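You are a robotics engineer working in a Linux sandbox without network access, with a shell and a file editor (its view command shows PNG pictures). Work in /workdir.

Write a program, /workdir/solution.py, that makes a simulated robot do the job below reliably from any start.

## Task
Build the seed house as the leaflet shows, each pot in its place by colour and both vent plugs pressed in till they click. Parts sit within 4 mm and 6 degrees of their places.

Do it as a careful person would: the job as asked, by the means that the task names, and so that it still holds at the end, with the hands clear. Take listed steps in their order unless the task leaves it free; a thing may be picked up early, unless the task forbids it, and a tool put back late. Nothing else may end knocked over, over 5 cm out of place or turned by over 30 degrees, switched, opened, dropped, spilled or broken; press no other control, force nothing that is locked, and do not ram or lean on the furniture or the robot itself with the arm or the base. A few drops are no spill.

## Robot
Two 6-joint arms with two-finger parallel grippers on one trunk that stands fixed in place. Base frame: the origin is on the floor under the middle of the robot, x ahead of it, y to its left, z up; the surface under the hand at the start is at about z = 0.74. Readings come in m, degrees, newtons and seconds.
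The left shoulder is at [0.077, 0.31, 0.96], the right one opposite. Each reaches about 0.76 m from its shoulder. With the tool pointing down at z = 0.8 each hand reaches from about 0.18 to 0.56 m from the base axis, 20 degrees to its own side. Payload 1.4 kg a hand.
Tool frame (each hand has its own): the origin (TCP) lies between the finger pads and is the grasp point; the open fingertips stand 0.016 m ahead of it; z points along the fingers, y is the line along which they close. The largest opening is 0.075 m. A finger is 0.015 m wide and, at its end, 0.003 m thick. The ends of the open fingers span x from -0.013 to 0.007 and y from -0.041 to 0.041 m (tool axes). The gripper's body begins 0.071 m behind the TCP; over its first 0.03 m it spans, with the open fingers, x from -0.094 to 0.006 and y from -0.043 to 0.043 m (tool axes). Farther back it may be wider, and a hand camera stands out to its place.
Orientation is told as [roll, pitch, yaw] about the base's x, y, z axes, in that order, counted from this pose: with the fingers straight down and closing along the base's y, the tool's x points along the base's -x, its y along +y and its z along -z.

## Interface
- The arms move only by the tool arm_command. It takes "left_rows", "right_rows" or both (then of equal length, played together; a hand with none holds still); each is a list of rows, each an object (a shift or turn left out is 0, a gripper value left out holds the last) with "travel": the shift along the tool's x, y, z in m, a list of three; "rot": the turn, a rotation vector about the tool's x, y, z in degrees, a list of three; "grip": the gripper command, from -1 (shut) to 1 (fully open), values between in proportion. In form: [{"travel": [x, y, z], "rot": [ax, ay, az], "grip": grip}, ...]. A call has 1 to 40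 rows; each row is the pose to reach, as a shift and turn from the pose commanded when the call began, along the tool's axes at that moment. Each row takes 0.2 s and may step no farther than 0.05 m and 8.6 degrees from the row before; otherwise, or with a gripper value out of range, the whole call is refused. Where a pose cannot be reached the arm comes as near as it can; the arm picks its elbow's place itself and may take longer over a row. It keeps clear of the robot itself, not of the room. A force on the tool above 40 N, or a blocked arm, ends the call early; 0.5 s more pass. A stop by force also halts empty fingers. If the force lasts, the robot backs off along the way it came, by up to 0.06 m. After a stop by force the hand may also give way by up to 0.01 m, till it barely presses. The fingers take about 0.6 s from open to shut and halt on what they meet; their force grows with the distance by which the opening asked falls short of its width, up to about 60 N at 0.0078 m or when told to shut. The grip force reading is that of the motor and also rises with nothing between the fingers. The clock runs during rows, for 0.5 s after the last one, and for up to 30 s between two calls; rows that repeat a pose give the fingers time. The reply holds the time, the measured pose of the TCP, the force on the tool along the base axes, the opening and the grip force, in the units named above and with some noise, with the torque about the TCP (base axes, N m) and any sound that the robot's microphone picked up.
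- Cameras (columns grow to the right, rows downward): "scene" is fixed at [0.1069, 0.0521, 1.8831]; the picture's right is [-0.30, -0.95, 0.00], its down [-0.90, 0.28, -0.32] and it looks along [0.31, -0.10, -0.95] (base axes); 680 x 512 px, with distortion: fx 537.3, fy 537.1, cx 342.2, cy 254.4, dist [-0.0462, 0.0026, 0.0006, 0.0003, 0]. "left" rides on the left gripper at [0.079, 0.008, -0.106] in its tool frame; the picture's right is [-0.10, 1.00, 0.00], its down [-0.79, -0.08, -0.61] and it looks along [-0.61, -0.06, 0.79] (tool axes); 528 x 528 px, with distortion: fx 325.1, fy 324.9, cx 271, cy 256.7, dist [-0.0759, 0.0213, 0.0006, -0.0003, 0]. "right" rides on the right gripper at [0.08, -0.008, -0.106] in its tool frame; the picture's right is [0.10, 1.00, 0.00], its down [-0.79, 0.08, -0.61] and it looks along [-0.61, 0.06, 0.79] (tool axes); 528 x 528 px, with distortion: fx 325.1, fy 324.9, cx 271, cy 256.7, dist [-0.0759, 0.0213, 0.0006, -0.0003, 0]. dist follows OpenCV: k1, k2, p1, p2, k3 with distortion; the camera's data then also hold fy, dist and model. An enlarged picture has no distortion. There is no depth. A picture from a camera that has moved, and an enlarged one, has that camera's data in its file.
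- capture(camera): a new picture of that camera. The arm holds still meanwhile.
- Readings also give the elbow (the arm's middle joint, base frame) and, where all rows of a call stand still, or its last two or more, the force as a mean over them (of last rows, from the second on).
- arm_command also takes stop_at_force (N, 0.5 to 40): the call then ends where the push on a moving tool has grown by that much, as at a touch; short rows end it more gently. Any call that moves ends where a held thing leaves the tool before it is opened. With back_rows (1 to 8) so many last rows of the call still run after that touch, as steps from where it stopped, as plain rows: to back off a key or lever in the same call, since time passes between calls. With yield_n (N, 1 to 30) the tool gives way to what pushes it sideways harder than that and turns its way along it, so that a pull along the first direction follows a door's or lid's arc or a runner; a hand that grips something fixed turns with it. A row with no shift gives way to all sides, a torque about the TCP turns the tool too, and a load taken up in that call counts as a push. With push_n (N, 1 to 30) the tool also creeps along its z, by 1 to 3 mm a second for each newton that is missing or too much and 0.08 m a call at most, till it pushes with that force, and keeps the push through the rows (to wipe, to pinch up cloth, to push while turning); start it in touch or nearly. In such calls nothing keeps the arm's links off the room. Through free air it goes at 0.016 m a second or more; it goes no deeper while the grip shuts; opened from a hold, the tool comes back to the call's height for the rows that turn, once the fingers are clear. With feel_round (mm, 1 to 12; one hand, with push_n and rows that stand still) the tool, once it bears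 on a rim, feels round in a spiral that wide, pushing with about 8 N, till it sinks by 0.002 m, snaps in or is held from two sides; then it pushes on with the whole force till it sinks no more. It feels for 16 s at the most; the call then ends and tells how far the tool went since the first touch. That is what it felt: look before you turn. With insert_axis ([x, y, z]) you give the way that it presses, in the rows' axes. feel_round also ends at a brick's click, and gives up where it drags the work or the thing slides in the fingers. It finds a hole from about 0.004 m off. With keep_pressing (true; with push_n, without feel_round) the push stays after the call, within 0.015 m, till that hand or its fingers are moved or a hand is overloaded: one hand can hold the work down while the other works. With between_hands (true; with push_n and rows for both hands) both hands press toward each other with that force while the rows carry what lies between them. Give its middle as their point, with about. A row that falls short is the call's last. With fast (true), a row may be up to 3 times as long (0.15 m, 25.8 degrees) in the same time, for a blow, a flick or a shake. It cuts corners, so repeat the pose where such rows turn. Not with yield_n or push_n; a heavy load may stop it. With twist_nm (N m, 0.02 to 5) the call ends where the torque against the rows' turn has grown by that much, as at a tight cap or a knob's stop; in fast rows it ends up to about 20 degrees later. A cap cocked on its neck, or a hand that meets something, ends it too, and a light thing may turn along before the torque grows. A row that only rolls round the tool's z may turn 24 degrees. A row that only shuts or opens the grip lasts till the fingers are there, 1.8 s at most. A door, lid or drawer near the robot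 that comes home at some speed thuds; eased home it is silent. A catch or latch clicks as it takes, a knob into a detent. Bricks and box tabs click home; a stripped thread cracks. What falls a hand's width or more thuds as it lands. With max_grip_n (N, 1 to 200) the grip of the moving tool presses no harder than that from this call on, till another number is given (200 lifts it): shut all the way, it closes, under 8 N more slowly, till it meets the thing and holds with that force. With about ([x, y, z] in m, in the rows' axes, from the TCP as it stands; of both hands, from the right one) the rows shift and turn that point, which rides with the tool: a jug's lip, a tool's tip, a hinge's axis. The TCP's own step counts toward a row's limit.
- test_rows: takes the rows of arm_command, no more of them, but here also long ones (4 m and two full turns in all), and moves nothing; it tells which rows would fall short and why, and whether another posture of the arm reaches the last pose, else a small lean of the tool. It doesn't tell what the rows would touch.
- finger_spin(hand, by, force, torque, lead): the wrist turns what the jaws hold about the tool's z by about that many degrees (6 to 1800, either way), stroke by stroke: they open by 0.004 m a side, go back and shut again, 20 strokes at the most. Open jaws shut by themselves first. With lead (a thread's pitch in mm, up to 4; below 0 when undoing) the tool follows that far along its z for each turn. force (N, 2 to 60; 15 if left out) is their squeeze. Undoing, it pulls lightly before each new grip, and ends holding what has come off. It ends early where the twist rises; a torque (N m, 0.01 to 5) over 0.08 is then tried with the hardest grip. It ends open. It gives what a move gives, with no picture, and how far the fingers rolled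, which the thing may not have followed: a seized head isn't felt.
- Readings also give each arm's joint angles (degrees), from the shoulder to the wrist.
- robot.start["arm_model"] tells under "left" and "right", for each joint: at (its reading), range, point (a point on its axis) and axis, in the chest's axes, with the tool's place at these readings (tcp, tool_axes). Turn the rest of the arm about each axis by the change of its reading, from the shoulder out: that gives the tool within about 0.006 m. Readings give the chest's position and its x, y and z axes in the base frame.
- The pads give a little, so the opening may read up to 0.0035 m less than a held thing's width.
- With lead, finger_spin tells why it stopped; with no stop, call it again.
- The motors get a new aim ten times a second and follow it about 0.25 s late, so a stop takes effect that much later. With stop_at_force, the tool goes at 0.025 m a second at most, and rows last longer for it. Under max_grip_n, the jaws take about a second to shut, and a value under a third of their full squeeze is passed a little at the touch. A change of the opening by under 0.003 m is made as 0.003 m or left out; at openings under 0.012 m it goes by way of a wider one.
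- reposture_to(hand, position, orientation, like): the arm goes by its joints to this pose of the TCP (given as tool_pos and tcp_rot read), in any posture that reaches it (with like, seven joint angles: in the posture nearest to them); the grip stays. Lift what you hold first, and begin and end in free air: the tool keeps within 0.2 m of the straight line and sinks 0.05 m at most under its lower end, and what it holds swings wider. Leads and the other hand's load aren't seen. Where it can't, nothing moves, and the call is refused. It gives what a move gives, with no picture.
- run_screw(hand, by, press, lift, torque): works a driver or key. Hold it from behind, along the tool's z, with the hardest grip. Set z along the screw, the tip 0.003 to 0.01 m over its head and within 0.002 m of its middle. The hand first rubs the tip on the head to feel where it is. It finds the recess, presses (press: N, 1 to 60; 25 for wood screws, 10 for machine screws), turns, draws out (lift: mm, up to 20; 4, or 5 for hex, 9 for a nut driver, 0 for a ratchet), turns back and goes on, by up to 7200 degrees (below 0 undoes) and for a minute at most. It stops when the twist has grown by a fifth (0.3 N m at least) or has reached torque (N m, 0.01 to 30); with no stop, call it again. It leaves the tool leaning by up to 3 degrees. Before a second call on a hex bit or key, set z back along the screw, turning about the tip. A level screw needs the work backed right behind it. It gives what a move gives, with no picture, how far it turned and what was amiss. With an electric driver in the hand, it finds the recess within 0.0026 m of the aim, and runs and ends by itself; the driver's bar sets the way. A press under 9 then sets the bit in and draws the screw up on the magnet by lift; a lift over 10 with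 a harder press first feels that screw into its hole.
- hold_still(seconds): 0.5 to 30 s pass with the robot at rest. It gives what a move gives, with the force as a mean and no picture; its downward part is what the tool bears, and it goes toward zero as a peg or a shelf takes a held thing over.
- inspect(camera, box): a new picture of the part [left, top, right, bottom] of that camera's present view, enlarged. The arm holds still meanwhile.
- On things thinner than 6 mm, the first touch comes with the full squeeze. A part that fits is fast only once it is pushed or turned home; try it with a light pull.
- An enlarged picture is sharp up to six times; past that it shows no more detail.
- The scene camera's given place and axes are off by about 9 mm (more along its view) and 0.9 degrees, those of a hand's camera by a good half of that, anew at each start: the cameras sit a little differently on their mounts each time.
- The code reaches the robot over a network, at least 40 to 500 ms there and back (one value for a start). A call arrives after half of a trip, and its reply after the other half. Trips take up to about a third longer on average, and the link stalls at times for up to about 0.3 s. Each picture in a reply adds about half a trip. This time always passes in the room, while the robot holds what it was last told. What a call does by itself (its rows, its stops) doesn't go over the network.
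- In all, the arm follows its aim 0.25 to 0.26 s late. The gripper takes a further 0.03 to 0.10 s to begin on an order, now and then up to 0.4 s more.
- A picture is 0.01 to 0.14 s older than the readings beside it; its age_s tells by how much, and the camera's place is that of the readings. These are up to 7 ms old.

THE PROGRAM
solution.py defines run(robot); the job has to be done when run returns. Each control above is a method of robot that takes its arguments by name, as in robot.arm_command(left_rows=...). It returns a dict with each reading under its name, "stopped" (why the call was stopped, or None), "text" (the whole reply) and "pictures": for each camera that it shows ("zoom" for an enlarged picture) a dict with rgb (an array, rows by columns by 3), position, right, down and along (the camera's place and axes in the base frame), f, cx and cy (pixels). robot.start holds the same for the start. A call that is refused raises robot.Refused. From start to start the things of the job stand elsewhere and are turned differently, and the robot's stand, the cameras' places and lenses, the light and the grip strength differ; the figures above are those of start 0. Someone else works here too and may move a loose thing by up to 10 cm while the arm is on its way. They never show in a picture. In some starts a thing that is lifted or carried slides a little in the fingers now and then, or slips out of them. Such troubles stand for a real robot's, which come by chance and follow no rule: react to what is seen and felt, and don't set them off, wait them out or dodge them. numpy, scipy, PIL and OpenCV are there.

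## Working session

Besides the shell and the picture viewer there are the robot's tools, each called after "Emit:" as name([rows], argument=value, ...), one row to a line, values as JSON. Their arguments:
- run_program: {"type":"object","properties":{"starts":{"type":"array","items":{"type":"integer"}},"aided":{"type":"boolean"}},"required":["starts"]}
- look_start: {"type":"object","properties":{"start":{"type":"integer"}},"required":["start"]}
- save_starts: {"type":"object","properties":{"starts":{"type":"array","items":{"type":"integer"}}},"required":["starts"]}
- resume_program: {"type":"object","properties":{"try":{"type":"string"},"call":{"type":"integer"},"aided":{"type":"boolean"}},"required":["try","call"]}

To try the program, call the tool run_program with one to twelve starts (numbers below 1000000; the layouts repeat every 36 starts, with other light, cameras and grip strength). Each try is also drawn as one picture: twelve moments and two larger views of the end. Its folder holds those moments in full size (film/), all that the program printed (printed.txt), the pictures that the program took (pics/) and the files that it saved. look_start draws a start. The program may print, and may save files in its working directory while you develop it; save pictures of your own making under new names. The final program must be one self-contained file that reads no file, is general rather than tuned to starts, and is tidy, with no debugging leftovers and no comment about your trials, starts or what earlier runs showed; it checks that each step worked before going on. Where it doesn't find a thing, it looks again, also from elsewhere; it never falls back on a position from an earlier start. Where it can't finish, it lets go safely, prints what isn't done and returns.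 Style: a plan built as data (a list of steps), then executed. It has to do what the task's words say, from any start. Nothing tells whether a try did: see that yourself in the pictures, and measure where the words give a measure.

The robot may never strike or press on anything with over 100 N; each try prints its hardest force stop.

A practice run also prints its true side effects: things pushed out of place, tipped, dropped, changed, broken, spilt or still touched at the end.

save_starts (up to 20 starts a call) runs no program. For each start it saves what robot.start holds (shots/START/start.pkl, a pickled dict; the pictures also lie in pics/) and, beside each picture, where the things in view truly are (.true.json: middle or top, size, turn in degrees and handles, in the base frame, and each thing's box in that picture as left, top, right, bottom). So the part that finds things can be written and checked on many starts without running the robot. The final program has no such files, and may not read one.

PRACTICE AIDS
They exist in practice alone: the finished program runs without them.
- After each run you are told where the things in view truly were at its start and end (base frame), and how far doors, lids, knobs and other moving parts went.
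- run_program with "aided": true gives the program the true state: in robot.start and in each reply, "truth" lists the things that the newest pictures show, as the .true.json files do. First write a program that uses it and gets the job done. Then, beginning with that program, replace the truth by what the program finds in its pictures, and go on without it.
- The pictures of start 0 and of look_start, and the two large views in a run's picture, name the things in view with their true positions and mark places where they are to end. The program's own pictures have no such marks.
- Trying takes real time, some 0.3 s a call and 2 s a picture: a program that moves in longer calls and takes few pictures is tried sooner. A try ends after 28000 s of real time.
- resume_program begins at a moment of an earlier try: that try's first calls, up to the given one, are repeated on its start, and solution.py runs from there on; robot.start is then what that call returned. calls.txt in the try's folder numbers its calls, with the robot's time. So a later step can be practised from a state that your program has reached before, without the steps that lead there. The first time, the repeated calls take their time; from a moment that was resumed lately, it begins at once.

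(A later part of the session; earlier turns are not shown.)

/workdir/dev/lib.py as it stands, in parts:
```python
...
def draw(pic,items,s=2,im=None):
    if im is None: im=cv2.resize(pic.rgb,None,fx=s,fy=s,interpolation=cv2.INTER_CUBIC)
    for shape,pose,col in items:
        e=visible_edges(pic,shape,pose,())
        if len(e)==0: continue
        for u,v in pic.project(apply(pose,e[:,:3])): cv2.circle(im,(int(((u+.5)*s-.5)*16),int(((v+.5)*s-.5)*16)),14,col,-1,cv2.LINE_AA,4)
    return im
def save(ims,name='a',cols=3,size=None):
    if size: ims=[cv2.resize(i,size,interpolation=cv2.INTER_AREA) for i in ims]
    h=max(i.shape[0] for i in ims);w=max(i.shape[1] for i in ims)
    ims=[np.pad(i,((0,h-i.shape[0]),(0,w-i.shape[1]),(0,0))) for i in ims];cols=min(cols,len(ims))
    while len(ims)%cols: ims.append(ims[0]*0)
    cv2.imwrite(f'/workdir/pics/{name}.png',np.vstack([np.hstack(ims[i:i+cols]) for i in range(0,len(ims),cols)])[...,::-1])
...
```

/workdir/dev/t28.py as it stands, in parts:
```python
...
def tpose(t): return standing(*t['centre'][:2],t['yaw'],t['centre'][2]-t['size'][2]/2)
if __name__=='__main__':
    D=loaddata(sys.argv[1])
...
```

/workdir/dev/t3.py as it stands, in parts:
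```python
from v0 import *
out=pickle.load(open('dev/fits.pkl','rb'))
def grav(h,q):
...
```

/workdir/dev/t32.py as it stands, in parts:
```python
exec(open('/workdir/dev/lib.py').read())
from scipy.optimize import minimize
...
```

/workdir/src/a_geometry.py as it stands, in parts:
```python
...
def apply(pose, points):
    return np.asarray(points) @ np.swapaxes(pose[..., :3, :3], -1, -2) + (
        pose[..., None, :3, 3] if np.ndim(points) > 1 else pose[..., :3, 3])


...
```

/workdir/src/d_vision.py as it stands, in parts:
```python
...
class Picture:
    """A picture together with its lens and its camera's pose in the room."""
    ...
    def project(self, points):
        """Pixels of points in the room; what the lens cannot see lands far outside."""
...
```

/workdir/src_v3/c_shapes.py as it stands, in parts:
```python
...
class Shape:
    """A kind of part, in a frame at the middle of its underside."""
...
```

Emit:
run_program(starts=[24,25,26,27,28,29,30,31,32,33,34,35])

```text
start 24: the program ran to its end; ended at 135 s after 53 calls; force stops 0; side effects: none; picture: runs/032_start24/film.png
truly, at the start (base frame, m): seed house base middle [0.501, 0.153, 0.754], turned 92.0 degrees; seedling pot middle [0.238, 0.216, 0.763], turned -20.0 degrees; seedling pot middle [0.341, 0.233, 0.763], turned -63.0 degrees; seedling pot middle [0.242, 0.443, 0.763], turned -129.0 degrees; seedling pot middle [0.438, 0.35, 0.763], turned 53.0 degrees; seedling pot middle [0.323, 0.404, 0.763], turned 100.0 degrees; seedling pot middle [0.327, 0.321, 0.763], turned 177.0 degrees; corner post middle [0.325, -0.247, 0.808], turned -91.0 degrees; corner post middle [0.377, -0.247, 0.808], turned -91.0 degrees; corner post middle [0.273, -0.246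, 0.808], turned -91.0 degrees; corner post middle [0.221, -0.245, 0.808], turned -91.0 degrees; long pane middle [0.319, -0.148, 0.796], turned -1.0 degrees; long pane middle [0.32, -0.112, 0.796], turned -1.0 degrees; short pane middle [0.321, -0.076, 0.796], turned -1.0 degrees; short pane middle [0.321, -0.04, 0.796], turned -1.0 degrees; seed house roof middle [0.371, 0.638, 0.758], turned -86.0 degrees
truly, at the end (base frame, m): seed house base middle [0.501, 0.153, 0.754], turned 92.0 degrees; seedling pot middle [0.238, 0.216, 0.763], turned -20.0 degrees; seedling pot middle [0.341, 0.233, 0.763], turned -63.0 degrees; seedling pot middle [0.242, 0.443, 0.763], turned -129.0 degrees; seedling pot middle [0.438, 0.35, 0.763], turned 53.0 degrees; seedling pot middle [0.323, 0.404, 0.763], turned 100.0 degrees; seedling pot middle [0.327, 0.321, 0.763], turned 177.0 degrees; corner post middle [0.325, -0.247, 0.808], turned -91.0 degrees; corner post middle [0.377, -0.247, 0.808], turned -91.0 degrees; corner post middle [0.273, -0.246, 0.808], turned -91.0 degrees; corner post middle [0.221, -0.245, 0.808], turned -91.0 degrees; long pane middle [0.319, -0.148, 0.796], turned -1.0 degrees; long pane middle [0.32, -0.112, 0.796], turned -1.0 degrees; short pane middle [0.321, -0.076, 0.796], turned -1.0 degrees; short pane middle [0.321, -0.04, 0.796], turned -1.0 degrees; seed house roof middle [0.371, 0.638, 0.758], turned -86.0 degrees
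calls 53 cpu 14 label [50. 51.] base [0.5  0.15] 92.0 hues [-133, -126, 21, 22, 52, 54] (array([ 0.2 , -0.28]), array([0.6 , 0.77]))

start 25: the program ran to its end; ended at 122 s after 52 calls; force stops 0; side effects: none; picture: runs/032_start25/film.png
truly, at the start (base frame, m): seed house base middle [0.37, 0.107, 0.754], turned -179.0 degrees; seedling pot middle [0.276, 0.383, 0.763], turned 105.0 degrees; seedling pot middle [0.388, 0.275, 0.763], turned -26.0 degrees; seedling pot middle [0.195, 0.287, 0.763], turned -175.0 degrees; seedling pot middle [0.436, 0.356, 0.763], turned 31.0 degrees; seedling pot middle [0.358, 0.4, 0.763], turned 75.0 degrees; seedling pot middle [0.28, 0.252, 0.763], turned 173.0 degrees; corner post middle [0.439, -0.263, 0.808], turned -74.0 degrees; corner post middle [0.489, -0.249, 0.808], turned -74.0 degrees; corner post middle [0.389, -0.277, 0.808], turned -74.0 degrees; corner post middle [0.339, -0.291, 0.808], turned -74.0 degrees; long pane middle [0.478, -0.167, 0.796], turned 3.0 degrees; long pane middle [0.476, -0.131, 0.796], turned 3.0 degrees; short pane middle [0.474, -0.095, 0.796], turned 3.0 degrees; short pane middle [0.472, -0.059, 0.796], turned 3.0 degrees; seed house roof middle [0.373, 0.595, 0.758], turned -147.0 degrees
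truly, at the end (base frame, m): seed house base middle [0.37, 0.107, 0.754], turned -179.0 degrees; seedling pot middle [0.276, 0.383, 0.763], turned 105.0 degrees; seedling pot middle [0.388, 0.275, 0.763], turned -26.0 degrees; seedling pot middle [0.195, 0.287, 0.763], turned -175.0 degrees; seedling pot middle [0.436, 0.356, 0.763], turned 31.0 degrees; seedling pot middle [0.358, 0.4, 0.763], turned 75.0 degrees; seedling pot middle [0.28, 0.252, 0.763], turned 173.0 degrees; corner post middle [0.439, -0.263, 0.808], turned -74.0 degrees; corner post middle [0.489, -0.249, 0.808], turned -74.0 degrees; corner post middle [0.339, -0.291, 0.808], turned -74.0 degrees; long pane middle [0.478, -0.167, 0.796], turned 3.0 degrees; long pane middle [0.476, -0.131, 0.796], turned 3.0 degrees; short pane middle [0.474, -0.095, 0.796], turned 3.0 degrees; short pane middle [0.472, -0.059, 0.796], turned 3.0 degrees; seed house roof middle [0.373, 0.595, 0.758], turned -147.0 degrees; vent plug middle [0.501, 0.249, 0.752], turned -64.0 degrees
calls 52 cpu 15 label [27. 30.] base [0.37 0.11] -179.0 hues [-109, -106, 22, 23, 37, 47] (array([ 0.17, -0.32]), array([0.53, 0.74]))

start 26: the program ran to its end; ended at 145 s after 54 calls; force stops 0; side effects: none; picture: runs/032_start26/film.png
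truly, at the start (base frame, m): seed house base middle [0.47, 0.042, 0.754], turned -95.0 degrees; seedling pot middle [0.262, 0.052, 0.763], turned -179.0 degrees; seedling pot middle [0.473, 0.228, 0.763], turned -37.0 degrees; seedling pot middle [0.279, 0.297, 0.763], turned -129.0 degrees; seedling pot middle [0.462, 0.316, 0.763], turned -144.0 degrees; seedling pot middle [0.282, 0.181, 0.763], turned 85.0 degrees; seedling pot middle [0.387, 0.263, 0.763], turned 164.0 degrees; corner post middle [0.388, -0.354, 0.808], turned -105.0 degrees; corner post middle [0.438, -0.367, 0.808], turned -105.0 degrees; corner post middle [0.337, -0.341, 0.808], turned -105.0 degrees; corner post middle [0.287, -0.328, 0.808], turned -105.0 degrees; long pane middle [0.412, -0.244, 0.796], turned -9.0 degrees; long pane middle [0.417, -0.208, 0.796], turned -9.0 degrees; short pane middle [0.423, -0.172, 0.796], turned -9.0 degrees; short pane middle [0.429, -0.137, 0.796], turned -9.0 degrees; seed house roof middle [0.437, 0.471, 0.758], turned 5.0 degrees
truly, at the end (base frame, m): seed house base middle [0.47, 0.042, 0.754], turned -95.0 degrees; seedling pot middle [0.262, 0.052, 0.763], turned -179.0 degrees; seedling pot middle [0.473, 0.228, 0.763], turned -37.0 degrees; seedling pot middle [0.279, 0.297, 0.763], turned -129.0 degrees; seedling pot middle [0.462, 0.316, 0.763], turned -144.0 degrees; seedling pot middle [0.387, 0.263, 0.763], turned 164.0 degrees; corner post middle [0.388, -0.354, 0.808], turned -105.0 degrees; corner post middle [0.438, -0.367, 0.808], turned -105.0 degrees; corner post middle [0.337, -0.341, 0.808], turned -105.0 degrees; corner post middle [0.287, -0.328, 0.808], turned -105.0 degrees; long pane middle [0.412, -0.244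, 0.796], turned -9.0 degrees; long pane middle [0.417, -0.208, 0.796], turned -9.0 degrees; short pane middle [0.423, -0.172, 0.796], turned -9.0 degrees; short pane middle [0.429, -0.137, 0.796], turned -9.0 degrees; seed house roof middle [0.437, 0.471, 0.758], turned 5.0 degrees; vent plug middle [0.593, 0.219, 0.752], turned -102.0 degrees
calls 54 cpu 14 label [198.  41.] base [0.47 0.04] -95.0 hues [-137, -120, 18, 21, 45, 46] (array([ 0.24, -0.4 ]), array([0.62, 0.58]))

start 27: the program ran to its end; ended at 121 s after 54 calls; force stops 0; side effects: none; picture: runs/032_start27/film.png
truly, at the start (base frame, m): seed house base middle [0.548, -0.061, 0.754], turned -92.0 degrees; seedling pot middle [0.359, -0.028, 0.763], turned -21.0 degrees; seedling pot middle [0.474, 0.151, 0.763], turned -50.0 degrees; seedling pot middle [0.277, 0.079, 0.763], turned -54.0 degrees; seedling pot middle [0.551, 0.203, 0.763], turned 179.0 degrees; seedling pot middle [0.357, 0.165, 0.763], turned 76.0 degrees; seedling pot middle [0.386, 0.049, 0.763], turned -165.0 degrees; corner post middle [0.519, -0.471, 0.808], turned -113.0 degrees; corner post middle [0.566, -0.492, 0.808], turned -113.0 degrees; corner post middle [0.471, -0.451, 0.808], turned -113.0 degrees; corner post middle [0.423, -0.43, 0.808], turned -113.0 degrees; long pane middle [0.435, -0.353, 0.796], turned 1.0 degrees; long pane middle [0.435, -0.317, 0.796], turned 1.0 degrees; short pane middle [0.434, -0.281, 0.796], turned 1.0 degrees; short pane middle [0.433, -0.245, 0.796], turned 1.0 degrees; seed house roof middle [0.493, 0.434, 0.758], turned 178.0 degrees
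truly, at the end (base frame, m): seed house base middle [0.548, -0.061, 0.754], turned -92.0 degrees; seedling pot middle [0.359, -0.028, 0.763], turned -21.0 degrees; seedling pot middle [0.474, 0.151, 0.763], turned -50.0 degrees; seedling pot middle [0.277, 0.079, 0.763], turned -54.0 degrees; seedling pot middle [0.551, 0.203, 0.763], turned 179.0 degrees; seedling pot middle [0.357, 0.165, 0.763], turned 76.0 degrees; seedling pot middle [0.386, 0.049, 0.763], turned -165.0 degrees; corner post middle [0.519, -0.471, 0.808], turned -113.0 degrees; corner post middle [0.566, -0.492, 0.808], turned -113.0 degrees; corner post middle [0.471, -0.451, 0.808], turned -113.0 degrees; corner post middle [0.423, -0.43, 0.808], turned -113.0 degrees; long pane middle [0.435, -0.353, 0.796], turned 1.0 degrees; long pane middle [0.435, -0.317, 0.796], turned 1.0 degrees; short pane middle [0.434, -0.281, 0.796], turned 1.0 degrees; short pane middle [0.433, -0.245, 0.796], turned 1.0 degrees; seed house roof middle [0.493, 0.434, 0.758], turned 178.0 degrees
calls 54 cpu 15 label [191.  43.] base [ 0.55 -0.06] -92.0 hues [-128, -47, 18, 22, 43, 44] (array([ 0.26, -0.53]), array([0.66, 0.53]))

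start 28: the program ran to its end; ended at 125 s after 53 calls; force stops 0; side effects: none; picture: runs/032_start28/film.png
truly, at the start (base frame, m): seed house base middle [0.501, 0.047, 0.754], turned -98.0 degrees; seedling pot middle [0.309, 0.217, 0.763], turned 128.0 degrees; seedling pot middle [0.476, 0.237, 0.763], turned -72.0 degrees; seedling pot middle [0.301, 0.314, 0.763], turned 18.0 degrees; seedling pot middle [0.526, 0.319, 0.763], turned 35.0 degrees; seedling pot middle [0.386, 0.417, 0.763], turned 110.0 degrees; seedling pot middle [0.331, 0.123, 0.763], turned 172.0 degrees; corner post middle [0.432, -0.353, 0.808], turned -108.0 degrees; corner post middle [0.482, -0.369, 0.808], turned -108.0 degrees; corner post middle [0.383, -0.336, 0.808], turned -108.0 degrees; corner post middle [0.334, -0.32, 0.808], turned -108.0 degrees; long pane middle [0.42, -0.243, 0.796], turned -3.0 degrees; long pane middle [0.422, -0.208, 0.796], turned -3.0 degrees; short pane middle [0.424, -0.172, 0.796], turned -3.0 degrees; short pane middle [0.426, -0.136, 0.796], turned -3.0 degrees; seed house roof middle [0.565, 0.477, 0.758], turned -5.0 degrees
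truly, at the end (base frame, m): seed house base middle [0.501, 0.047, 0.754], turned -98.0 degrees; seedling pot middle [0.309, 0.217, 0.763], turned 128.0 degrees; seedling pot middle [0.476, 0.237, 0.763], turned -72.0 degrees; seedling pot middle [0.301, 0.314, 0.763], turned 18.0 degrees; seedling pot middle [0.526, 0.319, 0.763], turned 35.0 degrees; seedling pot middle [0.386, 0.417, 0.763], turned 110.0 degrees; seedling pot middle [0.331, 0.123, 0.763], turned 172.0 degrees; corner post middle [0.432, -0.353, 0.808], turned -108.0 degrees; corner post middle [0.482, -0.369, 0.808], turned -108.0 degrees; corner post middle [0.383, -0.336, 0.808], turned -108.0 degrees; corner post middle [0.334, -0.32, 0.808], turned -108.0 degrees; long pane middle [0.42, -0.243, 0.796], turned -3.0 degrees; long pane middle [0.422, -0.208, 0.796], turned -3.0 degrees; short pane middle [0.424, -0.172, 0.796], turned -3.0 degrees; short pane middle [0.426, -0.136, 0.796], turned -3.0 degrees; seed house roof middle [0.565, 0.477, 0.758], turned -5.0 degrees
calls 53 cpu 15 label [198.  67.] base [0.5  0.05] -98.0 hues [-129, -104, 23, 24, 45, 46] (array([ 0.28, -0.4 ]), array([0.69, 0.58]))

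start 29: the program ran to its end; ended at 166 s after 60 calls; force stops 0; side effects: none; picture: runs/032_start29/film.png
truly, at the start (base frame, m): seed house base middle [0.388, 0.013, 0.754], turned -1.0 degrees; seedling pot middle [0.219, 0.148, 0.763], turned -88.0 degrees; seedling pot middle [0.481, 0.173, 0.763], turned -72.0 degrees; seedling pot middle [0.228, 0.219, 0.763], turned -47.0 degrees; seedling pot middle [0.465, 0.279, 0.763], turned 102.0 degrees; seedling pot middle [0.409, 0.185, 0.763], turned 103.0 degrees; seedling pot middle [0.305, 0.184, 0.763], turned 97.0 degrees; corner post middle [0.362, -0.324, 0.808], turned -90.0 degrees; corner post middle [0.414, -0.324, 0.808], turned -90.0 degrees; corner post middle [0.31, -0.324, 0.808], turned -90.0 degrees; corner post middle [0.258, -0.323, 0.808], turned -94.0 degrees; long pane middle [0.397, -0.237, 0.796], turned 6.0 degrees; long pane middle [0.394, -0.202, 0.796], turned 6.0 degrees; short pane middle [0.39, -0.166, 0.796], turned 6.0 degrees; short pane middle [0.387, -0.13, 0.796], turned 6.0 degrees; seed house roof middle [0.381, 0.458, 0.758], turned 81.0 degrees
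truly, at the end (base frame, m): seed house base middle [0.388, 0.013, 0.754], turned -1.0 degrees; seedling pot middle [0.219, 0.148, 0.763], turned -88.0 degrees; seedling pot middle [0.481, 0.173, 0.763], turned -72.0 degrees; seedling pot middle [0.228, 0.219, 0.763], turned -47.0 degrees; seedling pot middle [0.465, 0.279, 0.763], turned 102.0 degrees; seedling pot middle [0.409, 0.185, 0.763], turned 103.0 degrees; seedling pot middle [0.305, 0.184, 0.763], turned 97.0 degrees; corner post middle [0.362, -0.324, 0.808], turned -90.0 degrees; corner post middle [0.414, -0.324, 0.808], turned -90.0 degrees; corner post middle [0.31, -0.324, 0.808], turned -90.0 degrees; corner post middle [0.258, -0.323, 0.808], turned -94.0 degrees; long pane middle [0.397, -0.237, 0.796], turned 6.0 degrees; long pane middle [0.394, -0.202, 0.796], turned 6.0 degrees; short pane middle [0.39, -0.166, 0.796], turned 6.0 degrees; short pane middle [0.387, -0.13, 0.796], turned 6.0 degrees; seed house roof middle [0.381, 0.458, 0.758], turned 81.0 degrees
calls 60 cpu 15 label [62. 45. 28. 30.] base [0.39 0.01] -1.0 hues [-117, -74, 16, 16, 32, 41] (array([ 0.2 , -0.35]), array([0.59, 0.6 ]))

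start 30: the program ran to its end; ended at 164 s after 55 calls; force stops 0; side effects: none; picture: runs/032_start30/film.png
truly, at the start (base frame, m): seed house base middle [0.421, -0.001, 0.754], turned -93.0 degrees; seedling pot middle [0.243, 0.11, 0.763], turned -132.0 degrees; seedling pot middle [0.426, 0.177, 0.763], turned -49.0 degrees; seedling pot middle [0.416, 0.256, 0.763], turned 55.0 degrees; seedling pot middle [0.337, 0.27, 0.763], turned 92.0 degrees; seedling pot middle [0.322, 0.177, 0.763], turned 4.0 degrees; corner post middle [0.404, -0.386, 0.808], turned -90.0 degrees; corner post middle [0.456, -0.386, 0.808], turned -90.0 degrees; corner post middle [0.352, -0.385, 0.808], turned -90.0 degrees; corner post middle [0.3, -0.385, 0.808], turned -90.0 degrees; long pane middle [0.408, -0.295, 0.796], turned -7.0 degrees; long pane middle [0.413, -0.259, 0.796], turned -7.0 degrees; short pane middle [0.417, -0.224, 0.796], turned -7.0 degrees; short pane middle [0.422, -0.188, 0.796], turned -7.0 degrees; seed house roof middle [0.37, 0.416, 0.758], turned 8.0 degrees; vent plug middle [0.578, 0.087, 0.752], turned -10.0 degrees
truly, at the end (base frame, m): seed house base middle [0.421, -0.001, 0.754], turned -93.0 degrees; seedling pot middle [0.243, 0.11, 0.763], turned -132.0 degrees; seedling pot middle [0.426, 0.177, 0.763], turned -49.0 degrees; seedling pot middle [0.223, 0.26, 0.763], turned -150.0 degrees; seedling pot middle [0.416, 0.256, 0.763], turned 55.0 degrees; seedling pot middle [0.337, 0.27, 0.763], turned 92.0 degrees; seedling pot middle [0.322, 0.177, 0.763], turned 4.0 degrees; corner post middle [0.404, -0.386, 0.808], turned -90.0 degrees; corner post middle [0.456, -0.386, 0.808], turned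 -90.0 degrees; corner post middle [0.352, -0.385, 0.808], turned -90.0 degrees; corner post middle [0.3, -0.385, 0.808], turned -90.0 degrees; long pane middle [0.408, -0.295, 0.796], turned -7.0 degrees; long pane middle [0.413, -0.259, 0.796], turned -7.0 degrees; short pane middle [0.417, -0.224, 0.796], turned -7.0 degrees; short pane middle [0.422, -0.188, 0.796], turned -7.0 degrees; seed house roof middle [0.37, 0.416, 0.758], turned 8.0 degrees
calls 55 cpu 14 label [169.  42.] base [ 0.42 -0.  ] -93.0 hues [-132, -87, 22, 26, 47, 51] (array([ 0.2 , -0.41]), array([0.59, 0.52]))

start 31: the program ran to its end; ended at 240 s after 89 calls; force stops 0; side effects: none; picture: runs/032_start31/film.png
truly, at the start (base frame, m): seed house base middle [0.403, -0.061, 0.754], turned -179.0 degrees; seedling pot middle [0.213, -0.083, 0.763], turned -25.0 degrees; seedling pot middle [0.372, 0.117, 0.763], turned -26.0 degrees; seedling pot middle [0.222, 0.203, 0.763], turned -38.0 degrees; seedling pot middle [0.376, 0.214, 0.763], turned 30.0 degrees; seedling pot middle [0.297, 0.183, 0.763], turned 95.0 degrees; seedling pot middle [0.204, 0.101, 0.763], turned -26.0 degrees; corner post middle [0.308, -0.444, 0.808], turned -103.0 degrees; corner post middle [0.359, -0.456, 0.808], turned -103.0 degrees; corner post middle [0.257, -0.432, 0.808], turned -103.0 degrees; corner post middle [0.207, -0.42, 0.808], turned -103.0 degrees; long pane middle [0.476, -0.342, 0.796], turned -3.0 degrees; long pane middle [0.478, -0.306, 0.796], turned -3.0 degrees; short pane middle [0.48, -0.27, 0.796], turned -3.0 degrees; short pane middle [0.482, -0.234, 0.796], turned -3.0 degrees; seed house roof middle [0.351, 0.407, 0.758], turned -140.0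 degrees
truly, at the end (base frame, m): seed house base middle [0.403, -0.061, 0.754], turned -179.0 degrees; seedling pot middle [0.213, -0.083, 0.763], turned -25.0 degrees; seedling pot middle [0.372, 0.117, 0.763], turned -26.0 degrees; seedling pot middle [0.222, 0.203, 0.763], turned -38.0 degrees; seedling pot middle [0.376, 0.214, 0.763], turned 30.0 degrees; seedling pot middle [0.297, 0.183, 0.763], turned 95.0 degrees; seedling pot middle [0.204, 0.101, 0.763], turned -26.0 degrees; corner post middle [0.308, -0.444, 0.808], turned -103.0 degrees; corner post middle [0.359, -0.456, 0.808], turned -103.0 degrees; corner post middle [0.257, -0.432, 0.808], turned -103.0 degrees; corner post middle [0.207, -0.42, 0.808], turned -103.0 degrees; long pane middle [0.476, -0.342, 0.796], turned -3.0 degrees; long pane middle [0.478, -0.306, 0.796], turned -3.0 degrees; short pane middle [0.48, -0.27, 0.796], turned -3.0 degrees; short pane middle [0.482, -0.234, 0.796], turned -3.0 degrees; seed house roof middle [0.351, 0.407, 0.758], turned -140.0 degrees
calls 89 cpu 37 label [136.  34.] base [ 0.4  -0.06] -179.0 hues [-131, -130, 15, 22, 42, 48] (array([ 0.18, -0.49]), array([0.54, 0.56]))

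start 32: the program ran to its end; ended at 126 s after 55 calls; force stops 0; side effects: none; picture: runs/032_start32/film.png
truly, at the start (base frame, m): seed house base middle [0.46, 0.095, 0.754], turned -89.0 degrees; seedling pot middle [0.245, 0.235, 0.763], turned 30.0 degrees; seedling pot middle [0.49, 0.272, 0.763], turned -41.0 degrees; seedling pot middle [0.299, 0.361, 0.763], turned -156.0 degrees; seedling pot middle [0.47, 0.368, 0.763], turned 53.0 degrees; seedling pot middle [0.392, 0.35, 0.763], turned 94.0 degrees; seedling pot middle [0.362, 0.272, 0.763], turned 160.0 degrees; corner post middle [0.541, -0.294, 0.808], turned -104.0 degrees; corner post middle [0.592, -0.306, 0.808], turned -104.0 degrees; corner post middle [0.49, -0.281, 0.808], turned -104.0 degrees; corner post middle [0.44, -0.269, 0.808], turned -104.0 degrees; long pane middle [0.532, -0.187, 0.796], turned 17.0 degrees; long pane middle [0.522, -0.153, 0.796], turned 17.0 degrees; short pane middle [0.511, -0.118, 0.796], turned 17.0 degrees; short pane middle [0.501, -0.084, 0.796], turned 17.0 degrees; seed house roof middle [0.416, 0.56, 0.758], turned 142.0 degrees
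truly, at the end (base frame, m): seed house base middle [0.46, 0.095, 0.754], turned -89.0 degrees; seedling pot middle [0.245, 0.235, 0.763], turned 30.0 degrees; seedling pot middle [0.49, 0.272, 0.763], turned -41.0 degrees; seedling pot middle [0.299, 0.361, 0.763], turned -156.0 degrees; seedling pot middle [0.47, 0.368, 0.763], turned 53.0 degrees; seedling pot middle [0.392, 0.35, 0.763], turned 94.0 degrees; seedling pot middle [0.362, 0.272, 0.763], turned 160.0 degrees; corner post middle [0.541, -0.294, 0.808], turned -104.0 degrees; corner post middle [0.592, -0.306, 0.808], turned -104.0 degrees; corner post middle [0.49, -0.281, 0.808], turned -104.0 degrees; corner post middle [0.44, -0.269, 0.808], turned -104.0 degrees; long pane middle [0.532, -0.187, 0.796], turned 17.0 degrees; long pane middle [0.522, -0.153, 0.796], turned 17.0 degrees; short pane middle [0.511, -0.118, 0.796], turned 17.0 degrees; short pane middle [0.501, -0.084, 0.796], turned 17.0 degrees; seed house roof middle [0.416, 0.56, 0.758], turned 142.0 degrees
calls 55 cpu 14 label [169.  37.] base [0.46 0.1 ] -89.0 hues [-136, -115, 20, 21, 46, 48] (array([ 0.22, -0.34]), array([0.62, 0.71]))

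start 33: the program ran to its end; ended at 140 s after 54 calls; force stops 0; side effects: none; picture: runs/032_start33/film.png
truly, at the start (base frame, m): seed house base middle [0.414, 0.1, 0.754], turned -90.0 degrees; seedling pot middle [0.245, 0.213, 0.763], turned -150.0 degrees; seedling pot middle [0.416, 0.285, 0.763], turned -112.0 degrees; seedling pot middle [0.253, 0.382, 0.763], turned 141.0 degrees; seedling pot middle [0.417, 0.378, 0.763], turned -13.0 degrees; seedling pot middle [0.347, 0.391, 0.763], turned 109.0 degrees; seedling pot middle [0.311, 0.289, 0.763], turned 131.0 degrees; corner post middle [0.424, -0.284, 0.808], turned -78.0 degrees; corner post middle [0.475, -0.273, 0.808], turned -78.0 degrees; corner post middle [0.373, -0.296, 0.808], turned -78.0 degrees; corner post middle [0.322, -0.307, 0.808], turned -78.0 degrees; long pane middle [0.439, -0.186, 0.796], turned 8.0 degrees; long pane middle [0.434, -0.15, 0.796], turned 8.0 degrees; short pane middle [0.429, -0.114, 0.796], turned 8.0 degrees; short pane middle [0.425, -0.079, 0.796], turned 8.0 degrees; seed house roof middle [0.372, 0.582, 0.758], turned 67.0 degrees
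truly, at the end (base frame, m): seed house base middle [0.414, 0.1, 0.754], turned -90.0 degrees; seedling pot middle [0.245, 0.213, 0.763], turned -150.0 degrees; seedling pot middle [0.416, 0.285, 0.763], turned -112.0 degrees; seedling pot middle [0.253, 0.382, 0.763], turned 141.0 degrees; seedling pot middle [0.417, 0.378, 0.763], turned -13.0 degrees; seedling pot middle [0.311, 0.289, 0.763], turned 131.0 degrees; corner post middle [0.424, -0.284, 0.808], turned -78.0 degrees; corner post middle [0.475, -0.273, 0.808], turned -78.0 degrees; corner post middle [0.373, -0.296, 0.808], turned -78.0 degrees; corner post middle [0.322, -0.307, 0.808], turned -78.0 degrees; long pane middle [0.439, -0.186, 0.796], turned 8.0 degrees; long pane middle [0.434, -0.15, 0.796], turned 8.0 degrees; short pane middle [0.429, -0.114, 0.796], turned 8.0 degrees; short pane middle [0.425, -0.079, 0.796], turned 8.0 degrees; seed house roof middle [0.372, 0.582, 0.758], turned 67.0 degrees; vent plug middle [0.505, 0.312, 0.752], turned -16.0 degrees
calls 54 cpu 15 label [186.  48.] base [0.41 0.1 ] -90.0 hues [-128, -125, 19, 22, 43, 47] (array([ 0.22, -0.35]), array([0.53, 0.73]))

start 34: the program ran to its end; ended at 126 s after 53 calls; force stops 0; side effects: none; picture: runs/032_start34/film.png
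truly, at the start (base frame, m): seed house base middle [0.464, 0.0, 0.754], turned -90.0 degrees; seedling pot middle [0.281, 0.011, 0.763], turned 43.0 degrees; seedling pot middle [0.551, 0.208, 0.763], turned -29.0 degrees; seedling pot middle [0.285, 0.182, 0.763], turned -4.0 degrees; seedling pot middle [0.535, 0.311, 0.763], turned 136.0 degrees; seedling pot middle [0.353, 0.293, 0.763], turned -102.0 degrees; seedling pot middle [0.458, 0.2, 0.763], turned 146.0 degrees; corner post middle [0.524, -0.379, 0.808], turned -68.0 degrees; corner post middle [0.572, -0.359, 0.808], turned -68.0 degrees; corner post middle [0.475, -0.398, 0.808], turned -68.0 degrees; corner post middle [0.427, -0.417, 0.808], turned -68.0 degrees; long pane middle [0.406, -0.274, 0.796], turned 3.0 degrees; long pane middle [0.404, -0.238, 0.796], turned 3.0 degrees; short pane middle [0.402, -0.202, 0.796], turned 3.0 degrees; short pane middle [0.4, -0.166, 0.796], turned 3.0 degrees; seed house roof middle [0.457, 0.456, 0.758], turned -178.0 degrees
truly, at the end (base frame, m): seed house base middle [0.464, 0.0, 0.754], turned -90.0 degrees; seedling pot middle [0.281, 0.011, 0.763], turned 43.0 degrees; seedling pot middle [0.551, 0.208, 0.763], turned -29.0 degrees; seedling pot middle [0.285, 0.182, 0.763], turned -4.0 degrees; seedling pot middle [0.535, 0.311, 0.763], turned 136.0 degrees; seedling pot middle [0.353, 0.293, 0.763], turned -102.0 degrees; seedling pot middle [0.458, 0.2, 0.763], turned 146.0 degrees; corner post middle [0.524, -0.379, 0.808], turned -68.0 degrees; corner post middle [0.572, -0.359, 0.808], turned -68.0 degrees; corner post middle [0.475, -0.398, 0.808], turned -68.0 degrees; corner post middle [0.427, -0.417, 0.808], turned -68.0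 degrees; long pane middle [0.406, -0.274, 0.796], turned 3.0 degrees; long pane middle [0.404, -0.238, 0.796], turned 3.0 degrees; short pane middle [0.402, -0.202, 0.796], turned 3.0 degrees; short pane middle [0.4, -0.166, 0.796], turned 3.0 degrees; seed house roof middle [0.457, 0.456, 0.758], turned -178.0 degrees
calls 53 cpu 15 label [223.  54.] base [ 0.46 -0.  ] -90.0 hues [-128, -126, 18, 18, 45, 45] (array([ 0.26, -0.45]), array([0.64, 0.56]))

start 35: the program ran to its end; ended at 132 s after 54 calls; force stops 0; side effects: none; picture: runs/032_start35/film.png
truly, at the start (base frame, m): seed house base middle [0.493, -0.004, 0.754], turned 164.0 degrees; seedling pot middle [0.263, 0.133, 0.763], turned 129.0 degrees; seedling pot middle [0.485, 0.181, 0.763], turned -24.0 degrees; seedling pot middle [0.286, 0.343, 0.763], turned -99.0 degrees; seedling pot middle [0.475, 0.259, 0.763], turned 52.0 degrees; seedling pot middle [0.306, 0.257, 0.763], turned 111.0 degrees; seedling pot middle [0.355, 0.176, 0.763], turned -167.0 degrees; corner post middle [0.492, -0.406, 0.808], turned -112.0 degrees; corner post middle [0.54, -0.425, 0.808], turned -112.0 degrees; corner post middle [0.444, -0.386, 0.808], turned -112.0 degrees; corner post middle [0.395, -0.367, 0.808], turned -112.0 degrees; long pane middle [0.539, -0.286, 0.796], turned 8.0 degrees; long pane middle [0.534, -0.25, 0.796], turned 8.0 degrees; short pane middle [0.529, -0.215, 0.796], turned 8.0 degrees; short pane middle [0.524, -0.179, 0.796], turned 8.0 degrees; seed house roof middle [0.564, 0.434, 0.758], turned -92.0 degrees
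truly, at the end (base frame, m): seed house base middle [0.493, -0.004, 0.754], turned 164.0 degrees; seedling pot middle [0.263, 0.133, 0.763], turned 129.0 degrees; seedling pot middle [0.485, 0.181, 0.763], turned -24.0 degrees; seedling pot middle [0.286, 0.343, 0.763], turned -99.0 degrees; seedling pot middle [0.475, 0.259, 0.763], turned 52.0 degrees; seedling pot middle [0.306, 0.257, 0.763], turned 111.0 degrees; seedling pot middle [0.355, 0.176, 0.763], turned -167.0 degrees; corner post middle [0.492, -0.406, 0.808], turned -112.0 degrees; corner post middle [0.54, -0.425, 0.808], turned -112.0 degrees; corner post middle [0.444, -0.386, 0.808], turned -112.0 degrees; corner post middle [0.395, -0.367, 0.808], turned -112.0 degrees; long pane middle [0.539, -0.286, 0.796], turned 8.0 degrees; long pane middle [0.534, -0.25, 0.796], turned 8.0 degrees; short pane middle [0.529, -0.215, 0.796], turned 8.0 degrees; short pane middle [0.524, -0.179, 0.796], turned 8.0 degrees; seed house roof middle [0.564, 0.434, 0.758], turned -92.0 degrees
calls 54 cpu 15 label [24. 26.] base [ 0.49 -0.01] 164.0 hues [-128, -75, 17, 20, 44, 46] (array([ 0.24, -0.46]), array([0.68, 0.56]))
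```

```bash
cd /workdir; grep -v "fit base" runs/032_start31/trace.txt | awk '{print $1,$3,$4,$5}' | tr '\n' ';' | cut -c1-1500; echo; grep -h "TROUBLE\|!" runs/032_*/trace.txt | cut -c1-200 | sort | uniq -c | sort -rn | head; du -sh runs/032_start31 runs; df -h /workdir | tail -1
```

```text
2 ? 0.79 122;4 ? 0.88 122;7 ? 0.93 349;50 ? 0.84 99;50 ? 0.88 315;50 ? 0.63 1012;50 ? 0.19 986;50 ? 0.32 859;50 ? 0.25 1019;50 ? 0.32 1002;50 ? 0.23 1041;50 ? 0.2 749;50 ? 0.17 845;50 ? 0.2 635;50 ? 0.17 1063;50 ? 0.19 1050;50 ? 0.27 880;50 ? 0.15 1064;50 ? 0.21 963;50 ? 0.24 951;50 ? 0.13 847;50 ? 0.29 1075;50 ? 0.22 372;50 ? 0.18 951;50 ? 0.04 901;50 ? 0.17 722;50 ? 0.3 525;50 ? 0.4 489;50 ? 0.23 749;50 ? 0.18 860;50 ? 0.09 763;50 pot 0.9 77;50 pot 0.73 81;50 pot 0.91 101;50 pot 0.9 96;50 pot 0.93 103;50 pot 0.77 77;50 plug 0.64 105;50 plug 0.55 111;68 ? 0.29 961;68 ? 0.28 767;68 ? 0.28 842;68 ? 0.27 1084;68 ? 0.06 755;68 ? 0.24 439;68 ? 0.09 705;68 ? 0.13 1018;68 ? 0.2 1021;68 ? 0.06 732;68 ? 0.15 1012;68 ? 0.24 825;68 ? 0.22 545;68 ? 0.14 710;68 ? 0.16 699;68 ? 0.19 556;68 ? 0.33 716;68 ? 0.15 1029;68 ? 0.2 974;68 ? 0.15 954;68 ? 0.25 437;68 ? 0.25 1068;68 ? 0.14 777;68 ? 0.08 804;68 ? 0.12 1052;68 ? 0.18 967;68 ? 0.34 844;86 ? 0.27 1064;86 ? 0.21 922;86 ? 0.07 708;86 ? 0.28 1092;86 ? 0.19 1049;86 ? 0.11 835;86 ? 0.71 605;86 pot 0.59 78;86 pot 0.88 76;86 pot 0.96 74;86 pot 0.83 87;86 pot 0.97 75;86 pot 0.73 81;86 pot 0.71 89;86 pot 0.91 101;86 pot 0.73 95;86 pot 0.64 76;86 pot 0.81 75;86 pot 0.9 96;86 pot 0.88 76;86 pot 0.76 101;86 pot 0.92 103;86 pot 1.0 75;86 pot 0.78 95;86 pot 0.75 77;89 survey  ;

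36M	runs/032_start31
2.1G	runs
/dev/vda        252G  3.8G   78G   5% /
```

```bash
cd /workdir; cat > dev/show.py <<'E'
exec(open('/workdir/dev/lib.py').read())
def loadfits(run):
    f=open(run+'/fits.pkl','rb');out=[]
    while True:
        try: out.append(pickle.load(f))
        except EOFError: return out
def pics_of(e):
    ps=[]
    for d in e['pics']:
        p=Picture.__new__(Picture);p.__dict__.update(d);p.rgb=cv2.imdecode(d['rgb'],1);p.maps={};ps.append(p)
    return ps
KN={v.name:v for v in list(globals().values()) if isinstance(v,Kind)}
def shape_of(e): return Shape(**e['shape']) if e['shape'] else KN[e['kind']].shape
if __name__=='__main__':
    F=loadfits(sys.argv[1]);ims=[]
    for a in sys.argv[2:]:
        crop=a.endswith('c');raw=a.endswith('r');i=int(a.rstrip('cr'));e=F[i];sh=shape_of(e)
        for p in pics_of(e):
            p.blinds=p.blinds+e['blinds']
            im=draw(p,[] if raw else [(sh,e['guess'],(0,160,255)),(sh,e['fit'],(255,0,255))],2)
            if crop:
                u=p.project(apply(e['fit'],sh.edges[:,:3]))*2;c=(u.min(0)+u.max(0))/2;h=int(min(np.ptp(u,axis=0).max()*.8+30,528));im=cv2.getRectSubPix(im,(2*h,2*h),tuple(np.clip(c,h,1056-h)))
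            im=cv2.resize(im,(528,528),interpolation=cv2.INTER_AREA);cv2.putText(im,f"{i} {e['kind']} {e['agreement']:.2f}",(5,20),0,.6,(255,255,0),2);ims.append(im)
    save(ims,'a',3)
E
grep -n "" runs/032_start31/trace.txt | sed -n '18,24p;100,112p' | cut -c1-120; python3 dev/show.py runs/032_start31 17 18 19 $(grep " 0.71 605" runs/032_start31/trace.txt | sed 's/.*#//')
```

```text
18:  50       fit ? 0.63 1012 [ 1.9  3.1 -0.1  0.3 -0.1  0. ] #17
19:  50       fit ? 0.19 986 [  8.8 -10.9   1.4  -0.1   0.1   4.5] #18
20:  50       fit ? 0.32 859 [-8.9 -2.1  1.  -0.2 -0.  -0.6] #19
21:  50       fit ? 0.25 1019 [12.1 -3.8 -2.6 -0.  -0.2  3.9] #20
22:  50       fit ? 0.32 1002 [ 5.7 -8.   0.5 -0.2  0.  -0.9] #21
23:  50       fit ? 0.23 1041 [-7.9 -9.9  4.1 -0.3 -0.  -3.2] #22
24:  50       fit ? 0.2 749 [  5.  -21.9   2.   -0.1   0.    3. ] #23
100:  86       fit pot 0.92 103 [ 0.   0.  -0.3  0.1  0.  -0. ] #99
101:  86       fit pot 1.0 75 [-2.3 -0.1  0.1 -0.   0.  -0. ] #100
102:  86       fit pot 0.78 95 [ 0.9 -3.9 -0.2 -0.  -0.  -0. ] #101
103:  86       fit pot 0.75 77 [-0.   0.   0.1  0.  -0.  -0. ] #102
104:  89       fit base 0.82 343 [ 1.1 -3.4  1.5 -0.5 -0.4 -0. ] #103
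105:  89 STATE survey
```

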